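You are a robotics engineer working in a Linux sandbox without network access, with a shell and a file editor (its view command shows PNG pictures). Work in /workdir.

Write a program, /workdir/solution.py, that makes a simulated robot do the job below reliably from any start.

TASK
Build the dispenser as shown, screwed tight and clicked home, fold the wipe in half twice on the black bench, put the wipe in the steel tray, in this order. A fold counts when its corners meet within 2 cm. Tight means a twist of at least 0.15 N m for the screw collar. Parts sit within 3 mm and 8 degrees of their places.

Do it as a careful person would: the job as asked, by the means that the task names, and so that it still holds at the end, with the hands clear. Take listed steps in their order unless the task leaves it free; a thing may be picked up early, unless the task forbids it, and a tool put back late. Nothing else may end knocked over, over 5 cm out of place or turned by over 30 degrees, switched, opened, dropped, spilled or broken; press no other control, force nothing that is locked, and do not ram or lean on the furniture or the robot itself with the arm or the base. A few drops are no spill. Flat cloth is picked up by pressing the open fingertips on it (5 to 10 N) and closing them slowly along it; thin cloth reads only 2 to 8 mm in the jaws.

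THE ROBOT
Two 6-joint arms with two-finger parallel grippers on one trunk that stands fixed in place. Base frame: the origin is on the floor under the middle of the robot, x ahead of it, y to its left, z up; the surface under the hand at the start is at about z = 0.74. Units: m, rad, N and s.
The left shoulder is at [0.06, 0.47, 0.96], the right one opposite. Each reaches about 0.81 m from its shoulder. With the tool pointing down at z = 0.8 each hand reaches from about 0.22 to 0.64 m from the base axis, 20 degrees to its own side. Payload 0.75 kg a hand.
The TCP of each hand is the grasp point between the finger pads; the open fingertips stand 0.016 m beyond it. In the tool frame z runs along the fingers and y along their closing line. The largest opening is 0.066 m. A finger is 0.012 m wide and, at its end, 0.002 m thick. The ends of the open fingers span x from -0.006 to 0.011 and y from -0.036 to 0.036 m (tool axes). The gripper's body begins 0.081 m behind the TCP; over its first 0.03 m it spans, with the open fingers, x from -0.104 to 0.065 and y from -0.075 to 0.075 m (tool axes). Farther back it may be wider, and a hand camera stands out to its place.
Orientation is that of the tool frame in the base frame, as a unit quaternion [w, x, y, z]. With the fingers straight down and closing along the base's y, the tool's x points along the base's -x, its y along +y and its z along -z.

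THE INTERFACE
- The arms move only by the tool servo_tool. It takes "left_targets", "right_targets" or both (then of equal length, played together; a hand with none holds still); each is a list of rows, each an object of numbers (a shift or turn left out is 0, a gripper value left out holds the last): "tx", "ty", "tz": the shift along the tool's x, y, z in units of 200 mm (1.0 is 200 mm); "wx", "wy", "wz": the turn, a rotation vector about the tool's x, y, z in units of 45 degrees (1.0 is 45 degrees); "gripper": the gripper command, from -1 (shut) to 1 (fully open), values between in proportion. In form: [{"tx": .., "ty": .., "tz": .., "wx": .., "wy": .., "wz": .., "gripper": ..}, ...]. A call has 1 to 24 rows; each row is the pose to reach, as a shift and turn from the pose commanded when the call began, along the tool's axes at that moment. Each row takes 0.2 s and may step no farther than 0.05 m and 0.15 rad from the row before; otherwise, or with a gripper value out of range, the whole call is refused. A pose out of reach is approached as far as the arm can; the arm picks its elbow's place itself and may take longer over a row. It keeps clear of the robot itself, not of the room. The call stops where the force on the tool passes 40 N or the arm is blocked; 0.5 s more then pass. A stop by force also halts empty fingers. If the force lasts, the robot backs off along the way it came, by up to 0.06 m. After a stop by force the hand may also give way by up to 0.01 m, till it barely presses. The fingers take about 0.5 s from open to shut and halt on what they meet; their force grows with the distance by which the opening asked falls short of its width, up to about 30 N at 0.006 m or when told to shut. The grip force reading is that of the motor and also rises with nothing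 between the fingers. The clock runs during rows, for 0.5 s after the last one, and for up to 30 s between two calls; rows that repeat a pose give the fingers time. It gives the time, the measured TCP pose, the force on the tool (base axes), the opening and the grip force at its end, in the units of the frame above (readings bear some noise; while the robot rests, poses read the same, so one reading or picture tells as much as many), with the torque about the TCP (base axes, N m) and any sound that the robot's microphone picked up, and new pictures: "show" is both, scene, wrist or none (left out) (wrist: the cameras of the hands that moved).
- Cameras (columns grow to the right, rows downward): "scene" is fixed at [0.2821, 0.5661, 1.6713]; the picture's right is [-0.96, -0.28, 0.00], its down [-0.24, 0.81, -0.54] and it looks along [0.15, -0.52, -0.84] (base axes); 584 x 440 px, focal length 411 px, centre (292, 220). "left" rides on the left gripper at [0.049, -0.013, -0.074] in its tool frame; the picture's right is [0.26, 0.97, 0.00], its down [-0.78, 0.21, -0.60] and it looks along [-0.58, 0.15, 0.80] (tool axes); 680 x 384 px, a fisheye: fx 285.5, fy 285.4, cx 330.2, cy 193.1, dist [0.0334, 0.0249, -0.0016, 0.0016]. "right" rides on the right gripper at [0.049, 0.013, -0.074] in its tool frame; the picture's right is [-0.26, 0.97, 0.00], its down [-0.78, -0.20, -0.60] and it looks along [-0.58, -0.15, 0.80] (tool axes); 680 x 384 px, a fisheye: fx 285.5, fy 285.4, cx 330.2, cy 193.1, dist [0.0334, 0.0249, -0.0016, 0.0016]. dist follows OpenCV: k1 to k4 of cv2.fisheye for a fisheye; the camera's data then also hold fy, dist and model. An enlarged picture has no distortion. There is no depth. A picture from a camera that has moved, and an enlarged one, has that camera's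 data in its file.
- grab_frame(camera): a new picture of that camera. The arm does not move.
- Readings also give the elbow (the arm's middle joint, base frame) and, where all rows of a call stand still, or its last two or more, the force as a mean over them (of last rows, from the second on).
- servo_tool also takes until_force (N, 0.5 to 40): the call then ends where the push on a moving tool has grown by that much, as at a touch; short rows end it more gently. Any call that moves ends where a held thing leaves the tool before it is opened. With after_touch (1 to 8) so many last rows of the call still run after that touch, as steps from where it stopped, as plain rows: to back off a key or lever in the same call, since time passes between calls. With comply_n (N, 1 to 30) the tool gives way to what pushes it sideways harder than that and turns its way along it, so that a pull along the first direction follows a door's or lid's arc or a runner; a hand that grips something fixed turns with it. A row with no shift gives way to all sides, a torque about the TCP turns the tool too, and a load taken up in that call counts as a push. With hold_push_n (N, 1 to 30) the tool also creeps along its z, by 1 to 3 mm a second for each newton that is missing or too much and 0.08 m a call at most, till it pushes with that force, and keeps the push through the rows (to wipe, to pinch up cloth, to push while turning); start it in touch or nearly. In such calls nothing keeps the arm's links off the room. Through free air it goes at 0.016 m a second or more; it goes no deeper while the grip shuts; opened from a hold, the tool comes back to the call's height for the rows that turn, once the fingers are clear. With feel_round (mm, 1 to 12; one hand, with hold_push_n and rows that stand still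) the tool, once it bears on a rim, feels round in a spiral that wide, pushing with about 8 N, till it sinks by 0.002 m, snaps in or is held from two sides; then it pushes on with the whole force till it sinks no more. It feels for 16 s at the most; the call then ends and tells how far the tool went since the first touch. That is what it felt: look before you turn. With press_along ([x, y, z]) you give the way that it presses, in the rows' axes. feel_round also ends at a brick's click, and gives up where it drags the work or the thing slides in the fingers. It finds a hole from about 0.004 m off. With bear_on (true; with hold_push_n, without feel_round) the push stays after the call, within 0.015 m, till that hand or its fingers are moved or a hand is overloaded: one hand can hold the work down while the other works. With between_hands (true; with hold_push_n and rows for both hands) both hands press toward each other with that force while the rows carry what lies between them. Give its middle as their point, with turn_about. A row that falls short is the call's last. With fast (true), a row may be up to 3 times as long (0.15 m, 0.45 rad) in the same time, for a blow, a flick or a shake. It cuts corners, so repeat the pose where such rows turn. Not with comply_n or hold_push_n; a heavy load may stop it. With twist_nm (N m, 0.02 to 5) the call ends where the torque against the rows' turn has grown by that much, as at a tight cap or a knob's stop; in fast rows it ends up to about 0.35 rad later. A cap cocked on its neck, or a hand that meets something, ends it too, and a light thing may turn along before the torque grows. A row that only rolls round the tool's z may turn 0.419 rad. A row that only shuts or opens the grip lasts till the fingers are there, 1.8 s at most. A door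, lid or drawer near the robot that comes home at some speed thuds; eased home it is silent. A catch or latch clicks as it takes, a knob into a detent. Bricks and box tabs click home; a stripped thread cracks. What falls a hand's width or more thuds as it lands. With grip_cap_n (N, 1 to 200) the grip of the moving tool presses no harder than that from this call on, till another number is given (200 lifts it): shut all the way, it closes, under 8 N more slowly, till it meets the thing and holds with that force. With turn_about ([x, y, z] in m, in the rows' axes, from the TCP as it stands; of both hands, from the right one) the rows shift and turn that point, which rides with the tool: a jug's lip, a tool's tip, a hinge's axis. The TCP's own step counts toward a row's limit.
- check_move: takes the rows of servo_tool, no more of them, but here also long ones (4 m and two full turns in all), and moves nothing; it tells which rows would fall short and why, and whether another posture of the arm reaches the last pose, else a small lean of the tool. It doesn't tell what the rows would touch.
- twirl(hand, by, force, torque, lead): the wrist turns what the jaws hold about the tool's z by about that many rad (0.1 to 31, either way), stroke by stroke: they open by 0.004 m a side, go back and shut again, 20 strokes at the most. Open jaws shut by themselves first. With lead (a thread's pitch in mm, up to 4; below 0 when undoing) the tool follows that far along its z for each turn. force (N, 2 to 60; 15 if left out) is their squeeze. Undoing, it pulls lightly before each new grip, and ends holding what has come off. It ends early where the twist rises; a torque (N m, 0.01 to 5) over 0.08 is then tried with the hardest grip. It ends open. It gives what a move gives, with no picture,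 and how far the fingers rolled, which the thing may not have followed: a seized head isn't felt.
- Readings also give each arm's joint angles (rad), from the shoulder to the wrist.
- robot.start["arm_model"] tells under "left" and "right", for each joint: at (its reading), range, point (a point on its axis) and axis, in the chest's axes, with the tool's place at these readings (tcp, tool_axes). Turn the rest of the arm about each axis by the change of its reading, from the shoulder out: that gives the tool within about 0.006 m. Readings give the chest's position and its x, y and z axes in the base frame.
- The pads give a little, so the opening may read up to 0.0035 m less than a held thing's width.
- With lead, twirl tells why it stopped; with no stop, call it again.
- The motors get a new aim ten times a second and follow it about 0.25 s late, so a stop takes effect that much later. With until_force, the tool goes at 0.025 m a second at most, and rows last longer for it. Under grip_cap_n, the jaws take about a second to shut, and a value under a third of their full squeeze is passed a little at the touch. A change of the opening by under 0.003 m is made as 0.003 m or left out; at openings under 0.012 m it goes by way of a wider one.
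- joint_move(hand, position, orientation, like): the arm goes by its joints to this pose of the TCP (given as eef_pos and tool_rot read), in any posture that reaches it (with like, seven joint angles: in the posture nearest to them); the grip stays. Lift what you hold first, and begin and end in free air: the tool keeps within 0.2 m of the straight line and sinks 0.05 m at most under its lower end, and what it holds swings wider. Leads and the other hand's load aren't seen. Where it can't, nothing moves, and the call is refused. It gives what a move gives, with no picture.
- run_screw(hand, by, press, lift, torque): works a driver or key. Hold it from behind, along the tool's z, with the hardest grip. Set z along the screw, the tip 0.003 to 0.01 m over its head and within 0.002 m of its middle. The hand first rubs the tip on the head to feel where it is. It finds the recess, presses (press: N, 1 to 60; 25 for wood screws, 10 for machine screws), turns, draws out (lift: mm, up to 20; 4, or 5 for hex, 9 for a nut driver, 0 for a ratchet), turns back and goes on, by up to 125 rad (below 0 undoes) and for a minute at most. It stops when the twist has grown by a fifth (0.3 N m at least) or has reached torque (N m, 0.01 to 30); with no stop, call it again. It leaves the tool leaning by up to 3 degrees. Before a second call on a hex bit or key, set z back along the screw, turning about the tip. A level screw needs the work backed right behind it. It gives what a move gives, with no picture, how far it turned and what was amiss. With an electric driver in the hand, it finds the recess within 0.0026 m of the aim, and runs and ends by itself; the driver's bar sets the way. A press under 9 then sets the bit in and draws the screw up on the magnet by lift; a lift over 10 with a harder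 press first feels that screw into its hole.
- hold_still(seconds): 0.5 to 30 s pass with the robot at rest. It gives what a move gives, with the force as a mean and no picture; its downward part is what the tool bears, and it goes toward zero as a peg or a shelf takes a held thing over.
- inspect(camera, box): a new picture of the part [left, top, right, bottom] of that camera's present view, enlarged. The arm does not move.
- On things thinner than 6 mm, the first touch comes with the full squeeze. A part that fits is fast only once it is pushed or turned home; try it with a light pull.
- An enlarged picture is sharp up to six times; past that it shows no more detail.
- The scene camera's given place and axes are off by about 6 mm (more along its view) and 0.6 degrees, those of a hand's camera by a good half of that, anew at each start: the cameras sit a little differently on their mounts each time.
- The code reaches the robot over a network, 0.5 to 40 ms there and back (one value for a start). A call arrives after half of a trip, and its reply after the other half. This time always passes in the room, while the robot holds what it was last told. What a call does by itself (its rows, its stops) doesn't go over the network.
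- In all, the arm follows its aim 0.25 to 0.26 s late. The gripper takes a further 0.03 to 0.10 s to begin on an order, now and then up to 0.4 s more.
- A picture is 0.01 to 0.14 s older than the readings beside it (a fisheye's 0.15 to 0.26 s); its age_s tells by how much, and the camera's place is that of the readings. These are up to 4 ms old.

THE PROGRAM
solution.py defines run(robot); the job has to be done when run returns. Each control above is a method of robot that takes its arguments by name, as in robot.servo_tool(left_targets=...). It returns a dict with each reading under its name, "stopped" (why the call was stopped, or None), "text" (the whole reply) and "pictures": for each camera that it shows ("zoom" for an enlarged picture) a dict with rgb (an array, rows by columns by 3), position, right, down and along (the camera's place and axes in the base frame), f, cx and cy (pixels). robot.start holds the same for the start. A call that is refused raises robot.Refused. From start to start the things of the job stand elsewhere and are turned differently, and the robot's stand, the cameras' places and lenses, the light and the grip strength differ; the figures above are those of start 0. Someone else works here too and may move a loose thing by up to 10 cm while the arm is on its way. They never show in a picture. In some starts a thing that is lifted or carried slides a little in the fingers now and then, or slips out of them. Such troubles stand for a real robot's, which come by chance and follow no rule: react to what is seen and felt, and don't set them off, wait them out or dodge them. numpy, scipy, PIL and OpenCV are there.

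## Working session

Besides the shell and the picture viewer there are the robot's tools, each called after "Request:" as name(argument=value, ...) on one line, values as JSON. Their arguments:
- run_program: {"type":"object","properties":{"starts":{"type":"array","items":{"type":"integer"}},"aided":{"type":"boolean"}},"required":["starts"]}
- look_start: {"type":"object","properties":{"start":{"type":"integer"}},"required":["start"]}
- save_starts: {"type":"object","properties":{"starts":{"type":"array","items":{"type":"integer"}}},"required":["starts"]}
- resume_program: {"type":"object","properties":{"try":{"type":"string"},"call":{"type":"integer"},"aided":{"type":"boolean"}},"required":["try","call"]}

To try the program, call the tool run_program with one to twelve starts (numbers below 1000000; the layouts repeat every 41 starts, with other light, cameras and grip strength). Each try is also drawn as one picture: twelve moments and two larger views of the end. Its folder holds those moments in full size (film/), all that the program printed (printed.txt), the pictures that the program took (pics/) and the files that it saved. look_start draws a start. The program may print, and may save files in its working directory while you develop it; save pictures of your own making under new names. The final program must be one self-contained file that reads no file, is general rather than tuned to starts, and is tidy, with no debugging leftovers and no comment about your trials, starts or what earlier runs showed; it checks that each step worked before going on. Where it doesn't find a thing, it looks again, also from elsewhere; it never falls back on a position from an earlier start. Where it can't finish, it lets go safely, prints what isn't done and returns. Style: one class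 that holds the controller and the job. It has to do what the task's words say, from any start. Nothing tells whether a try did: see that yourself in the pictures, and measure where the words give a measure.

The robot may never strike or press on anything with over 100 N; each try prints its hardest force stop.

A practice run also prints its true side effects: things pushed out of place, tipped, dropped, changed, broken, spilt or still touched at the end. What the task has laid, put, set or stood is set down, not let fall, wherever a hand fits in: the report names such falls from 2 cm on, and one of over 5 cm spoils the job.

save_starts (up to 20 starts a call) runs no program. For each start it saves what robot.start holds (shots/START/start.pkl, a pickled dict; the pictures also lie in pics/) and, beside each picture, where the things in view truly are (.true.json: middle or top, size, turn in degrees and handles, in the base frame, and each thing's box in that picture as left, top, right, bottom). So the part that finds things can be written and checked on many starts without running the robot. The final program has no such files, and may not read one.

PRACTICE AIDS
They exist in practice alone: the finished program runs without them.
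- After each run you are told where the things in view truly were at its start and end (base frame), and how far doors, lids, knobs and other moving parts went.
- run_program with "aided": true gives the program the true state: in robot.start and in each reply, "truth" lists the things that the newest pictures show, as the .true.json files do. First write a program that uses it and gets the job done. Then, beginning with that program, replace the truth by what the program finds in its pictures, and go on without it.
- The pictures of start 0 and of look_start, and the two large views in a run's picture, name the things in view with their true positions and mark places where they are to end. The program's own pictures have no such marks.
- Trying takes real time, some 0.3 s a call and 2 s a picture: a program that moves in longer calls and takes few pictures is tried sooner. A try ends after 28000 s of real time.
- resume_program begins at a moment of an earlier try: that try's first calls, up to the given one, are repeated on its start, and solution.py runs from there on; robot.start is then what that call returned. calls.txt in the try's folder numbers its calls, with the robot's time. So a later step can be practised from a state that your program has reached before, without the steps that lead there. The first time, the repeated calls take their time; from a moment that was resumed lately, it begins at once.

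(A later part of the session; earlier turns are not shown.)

```bash
cd /workdir; wc -l src/*
```

```text
   110 src/00_head.py
    72 src/05_shapes.py
   112 src/06_parts.py
    37 src/10_class.py
   227 src/20_arm.py
   223 src/30_vision.py
   199 src/40_survey.py
   111 src/50_plan.py
   483 src/60_build.py
   598 src/70_wipe.py
    30 src/80_job.py
     4 src/90_run.py
  2206 total
```

```bash
cd /workdir; cat src/70_wipe.py
```

```text
    # ------------------------------------------------------------------ seeing the wipe

    @staticmethod
    def paleness(view, colours):
        """How much brighter and bluer than the bench in a view these colours are: about 1 for the wipe."""
        pixels = view.rgb[::4, ::4].reshape(-1, 3)
        share = pixels[:, 1] / np.percentile(pixels[:, 1], 98)
        ratios = np.log((colours + 5) / (np.median(pixels[np.abs(share - 0.48) < 0.17], axis=0) + 5))
        red, green, blue = np.moveaxis(ratios, -1, 0)
        return np.maximum(green, 0.1 * green) + 1.4 * np.maximum(green + blue - 2 * red, 0)

    def cloth(self, views, centre, reach, cell):
        """Points of the largest pale patch on the bench within reach of a centre, and points seen to be bare."""
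        counts = np.full(2, 4 * int(reach / cell / 2))
        origin = centre[:2] - (counts - 1) * cell / 2
        points = np.dstack([origin + np.moveaxis(np.indices(counts), 0, 2) * cell, np.full(counts, BENCH)])
        votes = 0
        for view in views:
            image, weight = self.chart(view, origin, cell, counts, BENCH + 0.003)
            votes += weight * np.sign(self.paleness(view, cv2.GaussianBlur(image, (0, 0), 0.8)) - 0.5)
        free = (self.room_at(points) > 0) & (np.abs(apply(inverse(self.places['tray'].pose), points)).max(2) > 0.112)
        patches, _ = ndimage.label(ndimage.binary_opening((votes > 0) & free))
        return points[patches == np.bincount(patches.ravel(), minlength=2)[1:].argmax() + 1], points[votes < 0]

    def overlook(self, centre, aside=0.0):
        """Three pictures from the right hand, high over a spot or a little to one side of it."""
        arm = self.right
        way = azimuth(centre - arm.shoulder) + aside
        spot = arm.shoulder + heading(way) * np.clip(norm((centre - arm.shoulder)[:2]) - 0.12, 0.3, 0.45)
        return self.tour(arm, [(*spot[:2], 0.97, way + yaw, lean, way) for yaw, lean in ((0.6, 0), (0, -0.35), (-0.6, 0))])

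    def find_tray(self):
        """See where the tray stands now, and map the room that is left over the bench."""
        last = self.places.pop('tray', None)
        views = self.overlook(last.pose[:3, 3]) if last else []
        if not (last and self.locate('tray', views, (last.pose[:3, 3], 0.13))
                or self.locate('tray', views + self.tour(self.right, STATIONS['right']), TRAY_AREA)):
            raise Mishap('the tray is nowhere to be seen')
        self.map_room()

    def find_wipe(self):
        """Look down on the wipe; gives its corners, in the order of the supposed outline whose sides it has."""
        centre, views = self.outlines[0].mean(0), []
        for aside in (0, 0.25, -0.25):
            views += self.overlook(centre, aside)
            points, bare = self.cloth(views, centre, 0.32, 0.002)
            self.show_cloth('wipe', views, centre, 0.32, 0.002, points)  # dev
            for outline in self.outlines if len(points) > 2000 else ():
                centre, corner = points.mean(0), self.corner(outline, 0, 1)
                first = self.bisector(corner) + np.pi
                first += wrap(np.radians(cv2.minAreaRect(points[:, :2].astype(np.float32))[2] + 45) - first, np.pi / 2)
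                ways = first - np.sign(np.linalg.det(corner)) * np.arange(4) * np.pi / 2
                seen = np.array([self.apex(points, heading(way)) for way in ways])
                beside = np.vstack([seen + 0.012 * heading(ways + side) for side in (-np.pi / 2, np.pi / 2)])
                whole = cKDTree(bare).query(beside)[0].max() < 0.005
                self.note('OUTLINE', *seen[:, :2], self.sides(seen), self.sides(outline), whole)  # dev
                if np.abs(self.sides(seen) - self.sides(outline)).max() < 0.035 and (whole or aside < 0):
                    self.outlines = [seen]
                    return seen
        raise Unfinished("the wipe doesn't lie flat and square")

    @staticmethod
    def sides(outline):
        return norm(outline - np.roll(outline, -1, axis=0))

    @staticmethod
    def apex(points, outward):
        """Where the two edges meet that bound the points at a right-angled corner."""
        sides = [heading(azimuth(outward) + way * np.pi / 4) for way in (-1, 1)]
        near = points[points @ outward > (points @ outward).max() - 0.018]
        return Z * BENCH + sum(side * np.percentile(near @ side, 99) for side in sides)

    @staticmethod
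    def flat_apex(points, bare, corner):
        """Where the edges of a single layer meet near a corner; None if it is tucked under, which makes it blunt."""
        points, bare = (apply(inverse(corner), each)[:, :2] for each in (points, bare))
        tip = points[points.sum(1).argmin()]
        outer = cKDTree(bare).query([points - 0.001, points - 0.005])[0].max(0) < 0.0008
        rim = points[outer & (norm(points - tip) < 0.055)] - tip
        edges = [edge[edge[:, 0] > edge[:, 1] + 0.003] for edge in (rim, rim[:, ::-1])]
        if min(map(len, edges)) < 12:
            return None
        slopes, offsets = np.transpose([np.polyfit(*edge.T, 1) for edge in edges[::-1]])
        if slopes.sum() < -0.1 or np.abs(slopes).max() > 0.6:
            return None
        return apply(corner, np.r_[tip + (offsets + slopes * offsets[::-1]) / (1 - slopes.prod()), 0])

    def find_corner(self, arm, corner, reach, flat=False):
        """How far from its supposed place the hand's camera shows a corner of the wipe, or None if it doesn't."""
        view, point = self.look(arm), corner[:3, 3]
        points, bare = self.cloth([view], point, reach + (0.05 if flat else 0.025), 0.001)
        self.show_cloth('corner', [view], point, reach + (0.05 if flat else 0.025), 0.001, points, corner)  # dev
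        if min(len(points), len(bare)) < 300:
            return None
        apex = self.flat_apex(points, bare, corner) if flat else self.apex(points, -heading(self.bisector(corner)))
        if apex is None:
            self.note('BLUNT', arm.name, '#%d' % (self.n - 1))  # dev
            return None
        self.seen(arm, corner, apex - point, np.sum(norm(bare - apex) < 0.015), norm(points - apex).min())  # dev
        plain = np.sum(norm(bare - apex) < 0.015) > 100 and norm(points - apex).min() < 0.02
        return apex - point if (flat or plain) and norm(apex - point) < reach else None

    # ------------------------------------------------------------------ planning for the wipe

    @staticmethod
    def corner(outline, index, other):
        """The frame of a corner of an outline: its y runs along the edge to the other corner, its x along the second."""
        edges = unit(outline[[(2 * index - other) % 4, other % 4]] - outline[index])
        return pose(outline[index], np.vstack([edges, Z]).T)

    @staticmethod
    def bisector(corner):
        return azimuth(corner[:, 0] + corner[:, 1])

    @staticmethod
    def wipe_pose(outline):
        """The frame in the middle of an outline's first side, with x inward; of the halved wipe that is the open side."""
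        return pose(outline[:2].mean(0), turn(Z * (azimuth(outline[0] - outline[1]) - np.pi / 2)))

    @staticmethod
    def tiptoe(point, yaws, leans):
        """Tool poses with the fingertips at a point; a lean is a level vector, as long as the fingers lean that way."""
        T = np.zeros((*np.shape(leans)[:-1], 4, 4)) + np.eye(4)
        turns = Rotation.from_rotvec(np.cross(leans, Z)) * Rotation.from_rotvec(np.multiply.outer(yaws, Z))
        T[..., :3, :3] = turns.as_matrix() @ downward(0)
        return shifted(T, point - T[..., :3, :3] @ TIP + Z * 0.005 * np.abs(T[..., 2, :1]))

    def posture(self, stance):
        return self.joints(stance.arm, self.tiptoe(stance.point, stance.yaw, stance.lean))

    def map_room(self):
        """Note for each cell over the bench how far it is from the nearest thing."""
        tops, rim = np.full(MAP_SIZE[:2], -1), apply(self.places['tray'].pose, resample(FORMS['tray'].lines[0], CELL)[0])
        cells = np.clip(np.round((np.vstack([self.obstacles('tray'), rim]) - MAP_ORIGIN) / CELL).astype(int), 0, MAP_SIZE - 1)
        np.maximum.at(tops, tuple(cells[:, :2].T), cells[:, 2])
        self.room = ndimage.distance_transform_edt(ndimage.grey_closing(tops, 5)[..., None] < np.arange(MAP_SIZE[2])) * CELL

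    def room_at(self, points):
        cells = np.clip(((points - MAP_ORIGIN) / CELL + 0.5).astype(int), 0, MAP_SIZE - 1)
        return self.room[cells[..., 0], cells[..., 1], cells[..., 2]]

    def spare_room(self, outline):
        """How far the wipe would lie from the things on the bench and from its front edge."""
        rim = resample(outline, 0.015)[0]
        return min(self.room_at(rim).min(), outline[:, 0].min() - self.places['nest'].pose[0, 3] + NEST_SETBACK)

    def leeway(self, arm, point, postures, opening):
        """The room round hand and forearm in each posture with the fingertips at a point, and the hand's probes."""
        q = postures + arm.errors[:6]
        elbow = Rotation.from_euler('ZY', np.c_[q[:, 0], q[:, 1] + q[:, 2]])
        turns = (elbow * Rotation.from_euler('ZYZ', q[:, 3:])).as_matrix().transpose(0, 2, 1)
        point = point + Z * 0.005 * np.abs(turns[:, :1, 2:])
        hand = point + (HAND_PROBES[:, :3] + np.outer(HAND_PROBES[:, 4], Y * opening) - TIP) @ turns
        forearm = point - [TIP + Z * arm.lengths[2]] @ turns - elbow.apply(Z)[:, None] * np.arange(0, 0.25, 0.04)[:, None]
        rooms = np.minimum(self.room_at(hand), hand[..., 2] - BENCH + 0.012) - HAND_PROBES[:, 3]
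        return np.minimum(rooms.min(1), self.room_at(forearm).min(1) - 0.05), hand

    def stance(self, arm, corner, gap, spots, yaws, leans, costs, opening=0.02, before=None):
        """The cheapest of these yaws and leans with which the fingertips can stand at spots in a corner's frame.

        The hand keeps within gap of the fingertips on the side of the other hand, and clear of things on its way
        from the stance before. A cost of 100 or more means that it is out of easy reach or short of room.
        """
        yaws = yaws + np.zeros(len(leans))
        for point in apply(corner, spots):
            T = self.tiptoe(point, yaws, leans)
            q, strain = self.joints(arm, T), self.strain(arm, T)
            costs = costs + strain ** 2 + 100 * (strain > 0.95) * strain + 100 * (np.abs(q[:, 5] - q[:, 0] + yaws) > np.pi)
            q, yaws, leans, costs = (each[costs < costs.min() + 50] for each in (q, yaws, leans, costs))
            room, hand = self.leeway(arm, point, q, opening)
            room = np.minimum(room, gap - ((hand - point) @ corner[:3, 1]).max(1))
            for share in (0.25, 0.5, 0.75) if before else ():
                between = point + share * (before.point - point), q + share * (self.posture(before) - q)
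                room = np.minimum(room, self.leeway(arm, *between, opening)[0] + 0.005)
            costs = costs + 0.5 * np.exp(-np.maximum(room, 0) / 0.01) + (room < 0) * (100 - 1e4 * room)
        best = costs.argmin()
        return Record(arm=arm, point=apply(corner, spots[0]), yaw=yaws[best], lean=leans[best], cost=costs[best])

    def pinching(self, route):
        """The stance for pinching the wipe at the start of a route, with a fingertip down on either side of the corner."""
        style, inward = route.style, self.bisector(route.source)
        skews, tilts = np.mgrid[-style.skew:style.skew + 0.01:0.1, -1:1:41j].reshape(2, -1)
        spots, leans = np.outer([style.bite, style.bite + style.give], X + Y), heading(route.yaw + skews) * tilts[:, None]
        costs = 2.5 * norm(leans - heading(inward) * style.lean) ** 2 + 500 * skews ** 2
        stance = self.stance(route.arm, route.source, style.gap, spots, route.yaw + skews, leans, costs, style.opening)
        return self.displaced(stance, heading(inward - np.pi / 2) * 1.8 * style.bite * (stance.yaw - route.yaw))

    def pressing(self, arm, frame, spots, yaw):
        """The stance for pressing both open fingertips on spots of the wipe."""
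        leans = np.outer(np.arange(-20, 21) * 0.05, heading(yaw))
        return self.stance(arm, frame, np.inf, spots, yaw, leans, norm(leans) ** 2, OPENING)

    def passing(self, route, stop, before=None, watch=False):
        """The stance at a stop of a hand's route; with watch, its camera shows the bench round the target."""
        target, pinch, (*spot, swivel, over, care) = route.target, route.pinch, stop
        side, twists = np.sign(np.linalg.det(target)), TWISTS if before else [0]
        wanted = (turn(Z * (route.turn + side * swivel)) @ turn(np.cross(Z, route.source[:3, 0]) * over)
                  @ self.tiptoe(0, pinch.yaw, pinch.lean)[:3, :3])
        rest, rough = downward(0) @ wanted.T @ TILTS, pinch.yaw + route.turn + side * (swivel + 0.62 * over)
        yaws = rough + np.clip(wrap(azimuth(rest[:, 0] + np.cross(rest[:, 1], Z)) - rough), -0.5, 0.5)
        yaws, leans = np.add.outer(twists, yaws).ravel(), np.tile(LEANS, (len(twists), 1))
        T = self.tiptoe(apply(target, spot), yaws, leans)
        costs = care * np.arccos(np.clip((np.sum(T[:, :3, :3] * wanted, (1, 2)) - 1) / 2, -1, 1)) ** 2
        costs += 3 * np.repeat(twists, len(LEANS)) ** 2
        if watch:
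            here, around = self.tool(route.arm), apply(target, lathe((0, 15), (0, 40))[::6])
            around = apply(here, (around - T[:, None, :3, 3]) @ T[:, :3, :3]).reshape(-1, 3)
            costs -= 5 * self.in_sight(self.imagine(route.arm, here), around).reshape(len(T), -1).mean(1)
        stance = self.stance(route.arm, target, route.style.gap, [spot], yaws, leans, costs, before=before)  # dev
        stance.rest = np.degrees(np.abs(turn_vector(self.tiptoe(0, stance.yaw, stance.lean)[:3, :3] @ wanted.T) @ target[:3, 1::-1]))  # dev
        return stance  # dev
        return self.stance(route.arm, target, route.style.gap, [spot], yaws, leans, costs, before=before)

    def plan_route(self, arm, source, target, style, limit):
        """How a hand, either way round, can bring a part of the wipe from source to target at a cost under the limit."""
        best, way = Record(cost=np.inf), azimuth(source[:3, 3] - arm.shoulder)
        if limit <= 0 or max(norm(T[:2, 3] - arm.shoulder[:2]) for T in (source, target)) > REACH:
            return best
        for yaw in way + wrap(self.bisector(source) - way + np.array([0, np.pi])):
            route = Record(arm=arm, source=source, target=target, style=style, yaw=yaw,
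                           turn=wrap(azimuth(target[:, 1]) - azimuth(source[:, 1])))
            route.pinch, ends = self.pinching(route), [stops[-1] for stops, _, _ in style.legs.values()]
            route.cost = route.pinch.cost
            for stop in (ends[-1], *ends[:-1][:2]):
                if route.cost < min(limit, best.cost):
                    route.cost += self.passing(route, stop).cost
            if route.cost < min(limit, best.cost):
                best = route
        return best

    def plan_routes(self, before, after, sources, targets, style, limit):
< truncated lines 233-335 >
...ne[i] - outline[i - 1]))) < 1.3:
                plan = self.plan_routes(outline, site.outline, [(i - 1) % 4, i][::way], [0, 1][::way], FIRST_FOLD,
                                        bound - min(site.cost, self.sites[0].cost + SLIDING))
                cost = plan.cost + min(site.cost, self.plan_halved_slide(site.outline, min(site.cost, bound - plan.cost)).cost)
                if cost < bound:
                    best = Record(cost=cost + 0.04 / site.room, work=self.fold_once, routes=plan.routes, result=site.outline)
        return best

    # ------------------------------------------------------------------ handling the wipe

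    @staticmethod
    def displaced(stance, shift):
        return Record(**{**vars(stance), 'point': stance.point + shift})

    def hover(self, stance, opening):
        self.travel(stance.arm, self.tiptoe(stance.point + Z * 0.035, stance.yaw, stance.lean), opening)

    def make_way(self, stance):
        """Take the other hand away if it is near where this one is to work."""
        other = self.arms[stance.arm is self.left]
        if norm(self.tool(other)[:3, 3] - stance.point) < 0.3:
            self.park(other)

    def touch_down(self, stance):
        """Set the open fingertips on the bench and bear on them; gives how far they have strayed as they landed."""
        arm, goal = stance.arm, self.tiptoe(stance.point, stance.yaw, stance.lean)
        self.move(arm, shifted(goal, Z * 0.012), speed=0.01, relax=True)
        self.settle(arm, shifted(goal, Z * 0.012), TIP, 0.0015)
        self.move(arm, shifted(goal, -Z * 0.001), speed=0.005, free=False, steady=True)
        for _ in range(4):
            before = self.tool(arm)
            self.press(arm, TIP, 4)
            self.note('touch', arm.name, offset(goal, before, TIP)[:3], offset(goal, self.tool(arm), TIP)[:3], 'roll', self.tool(arm)[2, 1], arm.force)  # dev
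            if offset(before, self.tool(arm), TIP)[2] > -0.0012:
                break
        return offset(goal, self.tool(arm), TIP)[:3] * [1, 1, 0]

    def gather(self, routes):
        """Shut the jaws slowly along the bench, giving way inward as the corners rise between them."""
        starts = [self.tool(route.arm) for route in routes]
        for _ in range(4):
            widths, moves = np.r_[np.arange(0, max(route.arm.width for route in routes), 0.005)[::-1], 0, 0], []
            for route, start in zip(routes, starts):
                arm, give = route.arm, route.source[:3, :3] @ (X + Y) * route.style.give
                openings = np.minimum(widths, arm.width)
                path = [self.joints(arm, shifted(start, give * (1 - opening / route.style.opening))) for opening in openings]
                moves.append((arm, path + self.loading(arm, TIP, 3), openings))
            if not self.drive(moves, free=False, steady=True, grip_cap_n=200)['stopped']:
                break

    def carry(self, stops, speed, force=0.0):
        """Move the hands together through the stops, each a list of stances; the fingertips go straight."""
        arms, postures, rows = [stance.arm for stance in stops[0]], np.array([list(map(self.posture, stop)) for stop in stops]), []
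        for before, after in zip(postures, postures[1:]):
            ends = [(self.tool(arm, a), self.tool(arm, b)) for arm, a, b in zip(arms, before, after)]
            length = max(max(norm(offset(A, B, TIP)[:3]) / speed, angle_between(A, B) / max(0.08, 2.4 * speed)) for A, B in ends)
            for share in self.eased(length):
                poses = map(self.tool, arms, before + share * (after - before))
                rows.append([self.joints(arm, shifted(T, apply(A + share * (B - A) - T, TIP)))
                             for arm, T, (A, B) in zip(arms, poses, ends)])
        paths = np.swapaxes(np.add(rows, [self.loading(arm, TIP, force) for arm in arms]), 0, 1)
        for _ in range(4):
            if not self.drive([(arm, path, None) for arm, path in zip(arms, paths)], free=False)['stopped']:
                return
            paths = paths[:, sum(norm(path - arm.q) for arm, path in zip(arms, paths)).argmin():]
        raise Mishap('a hand is blocked')

    def follow(self, routes, leg):
        """Move the hands through a leg of their routes."""
        ways, ((*stops, last), speed, watchers) = [], routes[0].style.legs[leg]
        for index, route in enumerate(routes):
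            way = [route.stance]
            for stop in stops:
                way.append(self.passing(route, stop, way[-1]))
            route.stance = self.passing(route, last, way[-1], index < watchers)
            ways.append(way + [route.stance])
        self.note('stances', leg, *[[(round(s.cost), 'bend', *map(round, s.rest), 'yaw', round(np.degrees(s.yaw)), *(np.linalg.solve(r.target[:3, :3], s.lean)[:2] * 100).round().astype(int).tolist()) for s in way[1:]] for r, way in zip(routes, ways)])  # dev
        self.carry(list(zip(*ways)), speed)
        self.probe('wipe', leg)  # dev

    def straddle(self, route, deeper):
        """Set a hand's fingertips on either side of the corner that it is to pinch."""
        self.hover(self.pinching(route), route.style.opening)
        miss = self.find_corner(route.arm, route.source, 0.04)
        if miss is None:
            self.hover(self.displaced(self.pinching(route), route.source[:3, :3] @ [-0.012, -0.012, 0.025]), route.style.opening)
            miss = self.find_corner(route.arm, route.source, 0.04)
        if miss is None:
            raise Mishap('a corner of the wipe is not where it was')
        route.source, route.misses = shifted(route.source, miss), route.misses + [miss]
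        route.stance = route.pinch = self.displaced(self.pinching(route), route.source[:3, :3] @ (X + Y) * deeper)
        self.note('stance', route.arm.name, route.stance.point, 'yaw', np.degrees(route.stance.yaw), 'lean', route.stance.lean @ heading(self.bisector(route.source)), 'cost', route.stance.cost, 'seen', miss)  # dev
        stray = self.touch_down(route.stance)
        if norm(stray) > 0.0022:
            self.touch_down(self.displaced(route.stance, -0.8 * stray))

    def pinch(self, routes):
        """Take hold of the wipe where the routes begin and lift it a little."""
        self.routes = routes  # dev
        for route, firm in zip(routes, routes[0].style.firm):
            route.firm, route.misses = firm, []
        for attempt in range(5):
            for route in routes:
                self.straddle(route, 0.0015 * min(attempt, 2))
            self.gather(routes)
            down = [self.displaced(route.stance, apply(self.tool(route.arm), TIP) - route.stance.point) for route in routes]
            for route, stance in zip(routes, down):
                route.stance = self.displaced(stance, route.source[:3, :3] @ [0.005, 0, 0.035])
            self.carry([down, [route.stance for route in routes]], 0.012)
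            for route in routes:
                self.anchor(route.arm)
            self.note('WIDTHS', *[route.arm.width for route in routes])  # dev
            routes = [route for route in routes if not (route.firm if attempt < 2 else 0.0006) < route.arm.width < 0.012]
            if not routes:
                return
        raise Mishap("the wipe can't be pinched")

    def release(self, routes):
        """Open the jaws no more than the cloth needs and draw the fingers out of it."""
        for stance in (route.stance for route in routes):
            self.settle(stance.arm, self.tiptoe(stance.point, stance.yaw, stance.lean), TIP, 0.002)
        self.probe('wipe', 'down')  # dev
        self.call('servo_tool', **{route.arm.name + '_targets': [{'gripper': self.grip_value(route.style.slack)}] * 3
                                   for route in routes})
        for route in routes:
            self.carry([[route.stance], [self.displaced(route.stance, route.target[:3, :3] @ route.style.exit)]], 0.01)
        self.probe('wipe', 'laid')  # dev

    def aim_at_corners(self, routes, reach, flat=True):
        """Look where the two corners lie that the held ones are to meet; tells whether they are found."""
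        misses = [self.find_corner(route.arm, route.target, reach, flat) for route in routes]
        if any(miss is None for miss in misses):
            return False
        along = routes[0].target[:3, 0]
        ahead = np.outer(misses @ along, along)
        for route, shift in zip(routes, ahead + (misses - ahead).mean(0)):
            route.target = shifted(route.target, shift)
        return True

    def fold_once(self, routes):
        """Let the open wipe hang from two corners, lay its lower half on the bench and the upper half on that."""
        self.pinch(routes)
        for _ in range(6):
            for leg in ('hang', 'land', 'return'):
                self.follow(routes, leg)
            if self.aim_at_corners(routes, 0.065):
                break
        else:
            self.aim_at_corners(routes, 0.08, flat=False)
        self.follow(routes, 'approach')
        self.aim_at_corners(routes, 0.03)
        self.follow(routes, 'lay')
        self.release(routes)

    def fold_again(self, routes):
        """Draw the halved wipe back by one end, turn that end over onto the other and smooth the open side."""
        (first, second), along, across = routes, *routes[0].target[:3, :2].T
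        self.pinch(routes)
        misses = [route.misses[0] for route in routes]
        skew = along * (along @ (misses[1] - misses[0]))
        first.target, second.target = shifted(first.target, misses[0]), shifted(second.target, misses[0] + skew)
        self.follow(routes, 'haul')
        self.follow(routes, 'return')
        miss = self.find_corner(first.arm, shifted(first.target, along * 0.022), 0.06)
        ahead, aside = (0, 0) if miss is None else (0.82 * miss @ along, 0.85 * miss @ across)
        second.target, pivot = shifted(second.target, -2 * skew), apply(first.target, (0.27, 0.07, 0))
        for route in routes:
            route.target = shifted(turned(route.target, np.cross(across, along) * aside / 0.24, pivot), along * ahead)
        self.follow(routes, 'lay')
        self.release(routes)
        self.smooth(first.target)
        self.probe('wipe', 'smooth')  # dev

    def smooth(self, corner):
        """Walk the fingertips from the crease to a corner: the rear one pins the wipe while the other strokes ahead."""
        options = [self.pressing(arm, corner, [(0.1, 0.02, 0), (0.03, 0.02, 0)], azimuth(corner[:, 1]) + half_turns * np.pi)
                   for arm in self.arms for half_turns in (-1, 0, 1)]
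        stance, ahead = cheapest(*options), -corner[:3, 0]
        if stance.cost > 130:
            return
        arm, openings, start = stance.arm, np.linspace(0.013, 0.063, 10), self.tiptoe(stance.point, stance.yaw, stance.lean)
        self.note('smooth', arm.name, stance.cost, stance.lean)  # dev
        self.make_way(stance)
        self.hover(self.displaced(stance, Z * 0.005), openings[0])
        self.touch_down(self.displaced(stance, Z * 0.003))
        rear = stance.point - ahead * openings[0] / 2
        for step in range(3):
            way = 1 - 2 * (step % 2)
            pin = rear + ahead * (step // 2 * np.ptp(openings) + step % 2 * openings[-1])
            pin[2] = BENCH + offset(start, self.tool(arm), TIP)[2] - abs(self.tool(arm)[2, 1]) * arm.width / 2 - 0.001
            widths, tilt = np.pad(openings[::way], 1, 'edge'), np.cross(ahead, Z) * way * 0.08
            path = [self.joints(arm, turned(shifted(start, pin - stance.point + ahead * way * width / 2), tilt, pin))
                    for width in widths]
            self.drive([(arm, path + self.loading(arm, TIP, 3), widths)], free=False)
            T = self.tool(arm)  # dev
            self.note('walk', step, *sorted([apply(inverse(corner) @ T, TIP + Y * s * arm.width / 2) for s in (1, -1)], key=lambda p: -p[0]), arm.force)  # dev
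        self.rise(arm, 0.04)

    def slide(self, stances):
        """Press both fingertips on the wipe and take it along over the bench."""
        arm = stances[0].arm
        self.hover(stances[0], OPENING)
        self.touch_down(stances[0])
        for before, after in zip(stances, stances[1:]):
            sunk = offset(self.tiptoe(before.point, before.yaw, before.lean), self.tool(arm), TIP)[2]
            self.carry([[self.displaced(stance, Z * sunk)] for stance in (before, after)], 0.008, force=7)
            self.note('slide', arm.name, offset(self.tiptoe(after.point, after.yaw, after.lean), self.tool(arm), TIP), arm.force)  # dev
        self.rise(arm, 0.04)
        self.probe('wipe', 'slid')  # dev

    def stand_back(self):
        """Let go of the wipe, if a hand still holds it, and take both hands away."""
        for arm in self.arms:
            if arm.width < 0.012:
                self.jaws(arm, 0.03)
        for arm in self.arms:
            self.park(arm)

    def fold_wipe(self):
        """Work on the wipe till a look shows it folded twice."""
        for attempt in range(8):
            self.stand_back()
            outline = self.find_wipe()
            folds = round(4 - self.sides(outline).sum() / SIDE)
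            self.probe('wipe', 'found')  # dev
            if folds == 2:
                return
            for limit in (100, 400):
                plan = (self.plan_first_fold, self.plan_second_fold)[folds](outline, limit)
                if attempt < 2 + 3 * folds:
                    plan = cheapest(plan, (self.plan_open_slide, self.plan_halved_slide)[folds](outline, min(limit, plan.cost)))
                if plan.cost < np.inf:
                    break
            else:
                raise Unfinished('the arms have no room to fold the wipe')
            self.outlines.insert(0, plan.result)
            self.planned(plan)  # dev
            plan.work(plan.routes)
        raise Unfinished("the wipe doesn't stay folded")

    def lay_in_tray(self):
        """Draw the folded wipe into the tray and see that none of it is left outside."""
        self.stand_back()
        self.find_tray()
        plan = self.plan_laying(self.find_wipe(), 600)
        if plan.cost == np.inf:
            raise Unfinished("the folded wipe can't be reached")
        self.planned(plan)  # dev
        self.pinch(plan.routes)
        self.follow(plan.routes, 'lift')
        self.follow(plan.routes, 'lay')
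        self.release(plan.routes)
        centre = self.places['tray'].pose[:3, 3]
        views = self.overlook(centre + Y * 0.1)
        self.locate('tray', views, (centre, 0.13))
        outside, _ = self.cloth(views, centre + Y * 0.1, 0.24, 0.002)
        self.show_cloth('tray', views, centre + Y * 0.1, 0.24, 0.002, outside)  # dev
        self.note('OUTSIDE', len(outside))  # dev
        if len(outside) > 1500:
            raise Mishap('the wipe is not in the tray')

    def show_cloth(self, *words): pass  # dev
    def planned(self, *words): pass  # dev
    def seen(self, *words): pass  # dev
```

```bash
cd /workdir; sed -n 230,338p src/70_wipe.py
```

```text
        return best

    def plan_routes(self, before, after, sources, targets, style, limit):
        """How both hands can bring two corners of one outline to two corners of another."""
        plan = Record(cost=0, routes=[])
        for arm, way in zip(self.arms, (1, -1)):
            plan.routes.append(self.plan_route(arm, self.corner(before, *sources[::way]), self.corner(after, *targets[::way]),
                                               style, limit - plan.cost))
            plan.cost += plan.routes[-1].cost
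        return plan

    def plan_laying(self, outline, limit):
        """How to draw the folded wipe by its closed corner over the rim of the tray and into its middle."""
        best, tray, source = Record(cost=np.inf), self.places['tray'].pose, self.corner(outline, 2, 3)
        for way in np.pi / 2 + wrap(azimuth(tray[:, 0]), np.pi / 2) + np.array([-0.6, 0.6]):
            change = wrap(way - self.bisector(source))
            target = pose(tray[:3, 3] - heading(way) * 0.105 - Y * 0.008, turn(Z * change) @ source[:3, :3])
            tail = apply(source, (0.07, 0.07, 0)) - target[:3, 3]
            cost = 2 * change ** 2 + 30 * np.cross(tail, heading(way))[2] ** 2
            route = self.plan_route(self.right, source, target, TRAY_LAYING, min(limit, best.cost) - cost)
            if route.cost < np.inf:
                best = Record(cost=cost + route.cost, routes=[route])
        return best

    def plan_second_fold(self, outline, limit):
        """How to turn one end of the halved wipe over onto the other; the first route is that on its open side."""
        best, outline = Record(cost=np.inf), apply(self.wipe_pose(outline), HALVED)
        for end, haul in product(([0, 3], [1, 2]), HAULS):
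            sources = sorted(end, key=lambda i: -outline[i, 1])
            targets = [i ^ 1 for i in sources]
            after = outline + unit(outline[sources[0]] - outline[targets[0]]) * haul
            after[sources] += 0.43 * (after[targets] - after[sources])
            room, bound = self.spare_room(after), min(limit, best.cost)
            if room > 0.008:
                plan = self.plan_routes(outline, after, sources, targets, SECOND_FOLD, bound)
                after[sources] = after[targets] + unit(after[sources] - after[targets]) * SIDE / 2
                result = after[sorted(targets) + end[::-1]]
                routes, along = plan.routes[::1 if sources == end else -1], unit(outline[0] - outline[1])
                shoulder = self.arms[sources != end].shoulder
                cost = plan.cost + 0.02 / room + HEAD_ON * (unit((after[end[0] ^ 1] - shoulder) * (X + Y)) @ along) ** 2
                cost += self.plan_laying(result + Y * 0.025, bound - cost).cost
                if cost < bound:
                    best = Record(cost=cost, work=self.fold_again, routes=routes, result=result)
        return best

    def rate_sites(self):
        """Note the places that have room for the halved wipe, and what the second fold costs at and round each."""
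        outlines = [apply(pose((x, y, BENCH), turn(Z * yaw)), HALVED)
                    for x, y, yaw in np.mgrid[0.22:0.62:0.02, -0.28:0.2:0.02, -np.pi:np.pi:np.pi / 12].reshape(3, -1).T]
        outlines.sort(key=lambda outline: norm(outline.mean(0)[:2] - [0.45, 0]))
        sites = [Record(outline=outline, room=room) for outline in outlines if (room := self.spare_room(outline)) > 0.015][:900]
        costs = np.array([self.plan_second_fold(site.outline, 70).cost for site in sites])
        ends = np.array([site.outline[:2].ravel() for site in sites])
        for site, cost, end in zip(sites, costs, ends):
            site.cost = cost + 40 / (1 + np.sum(costs[norm(ends - end) < 0.065] < np.inf))
        self.sites = sorted(sites, key=lambda site: site.cost)

    def plan_slide(self, outline, result, cost, limit):
        """How one hand can slide the wipe from one outline to another, where the rest of the work has this cost."""
        best, start = Record(cost=np.inf), self.wipe_pose(outline)
        form = apply(inverse(start), outline)
        change = offset(start, self.wipe_pose(result), form.mean(0))
        shares = np.linspace(0, 1, int(max(norm(change[:3]) / 0.04, abs(change[5]) / 0.3)) + 2)
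        poses = [shifted(turned(start, change[3:] * share, outline.mean(0)), change[:3] * share) for share in shares]
        if cost > limit or any(self.spare_room(apply(T, form)) < 0.004 for T in poses[1:]):
            return best
        ahead = change[:3] @ start[:3, :3]
        spot = form.mean(0) + ahead / (norm(ahead) + 0.1 * abs(change[5]) + 0.001) * (0.3 * np.ptp(form, axis=0) - 0.013)
        for arm, yaw in product(self.arms, np.arange(-4, 5) * np.pi / 2 + azimuth(start[:, 0])):
            total, stances = cost + 2 * np.sin(yaw - azimuth(start[:, 0])) ** 2, []
            for T, share in zip(poses, shares):
                if total < min(limit, best.cost):
                    stances.append(self.pressing(arm, T, [spot], yaw + change[5] * share))
                    total += stances[-1].cost
            if total < min(limit, best.cost):
                best = Record(cost=total, work=self.slide, routes=stances, result=result)
        return best

    def plan_halved_slide(self, outline, limit):
        """How to slide the halved wipe to a place where it can be folded again."""
        best, start, options = Record(cost=np.inf), self.wipe_pose(outline), []
        for site in takewhile(lambda site: site.cost + SLIDING < limit, self.sites):
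            change = offset(start, self.wipe_pose(site.outline), HALVED.mean(0))
            length = 40 * norm(change[:3]) + 12 * abs(change[5])
            if length > 0.8:
                options.append((site.cost + 0.04 / site.room + SLIDING + length, site.outline))
        for cost, result in sorted(options, key=lambda option: option[0])[:12]:
            best = cheapest(best, self.plan_slide(apply(start, HALVED), result, cost, min(limit, best.cost)))
        return best

    def plan_open_slide(self, outline, limit):
        """How to slide the open wipe to a place where it is easier to pick up."""
        best = Record(cost=np.inf)
        for length, way in product((0.05, 0.1), np.arange(8) * np.pi / 4):
            result, cost, bound = outline + heading(way) * length, SLIDING / 3 + 40 * length, min(limit, best.cost)
            if self.spare_room(result) > 0.008:
                cost += self.plan_first_fold(result, bound - cost).cost
                best = cheapest(best, self.plan_slide(outline, result, cost, bound))
        return best

    def plan_first_fold(self, outline, limit):
        """How to lift the open wipe by one side, lay half of it down and bring that side back onto the other."""
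        best = Record(cost=np.inf)
        for site, i in product(self.sites, range(4)):
            way, bound = 1 if outline[i - 1, 1] > outline[i, 1] else -1, min(limit, best.cost) - 0.04 / site.room
            if abs(wrap(azimuth(site.outline[1] - site.outline[0]) - azimuth(outline[i] - outline[i - 1]))) < 1.3:
                plan = self.plan_routes(outline, site.outline, [(i - 1) % 4, i][::way], [0, 1][::way], FIRST_FOLD,
                                        bound - min(site.cost, self.sites[0].cost + SLIDING))
                cost = plan.cost + min(site.cost, self.plan_halved_slide(site.outline, min(site.cost, bound - plan.cost)).cost)
```

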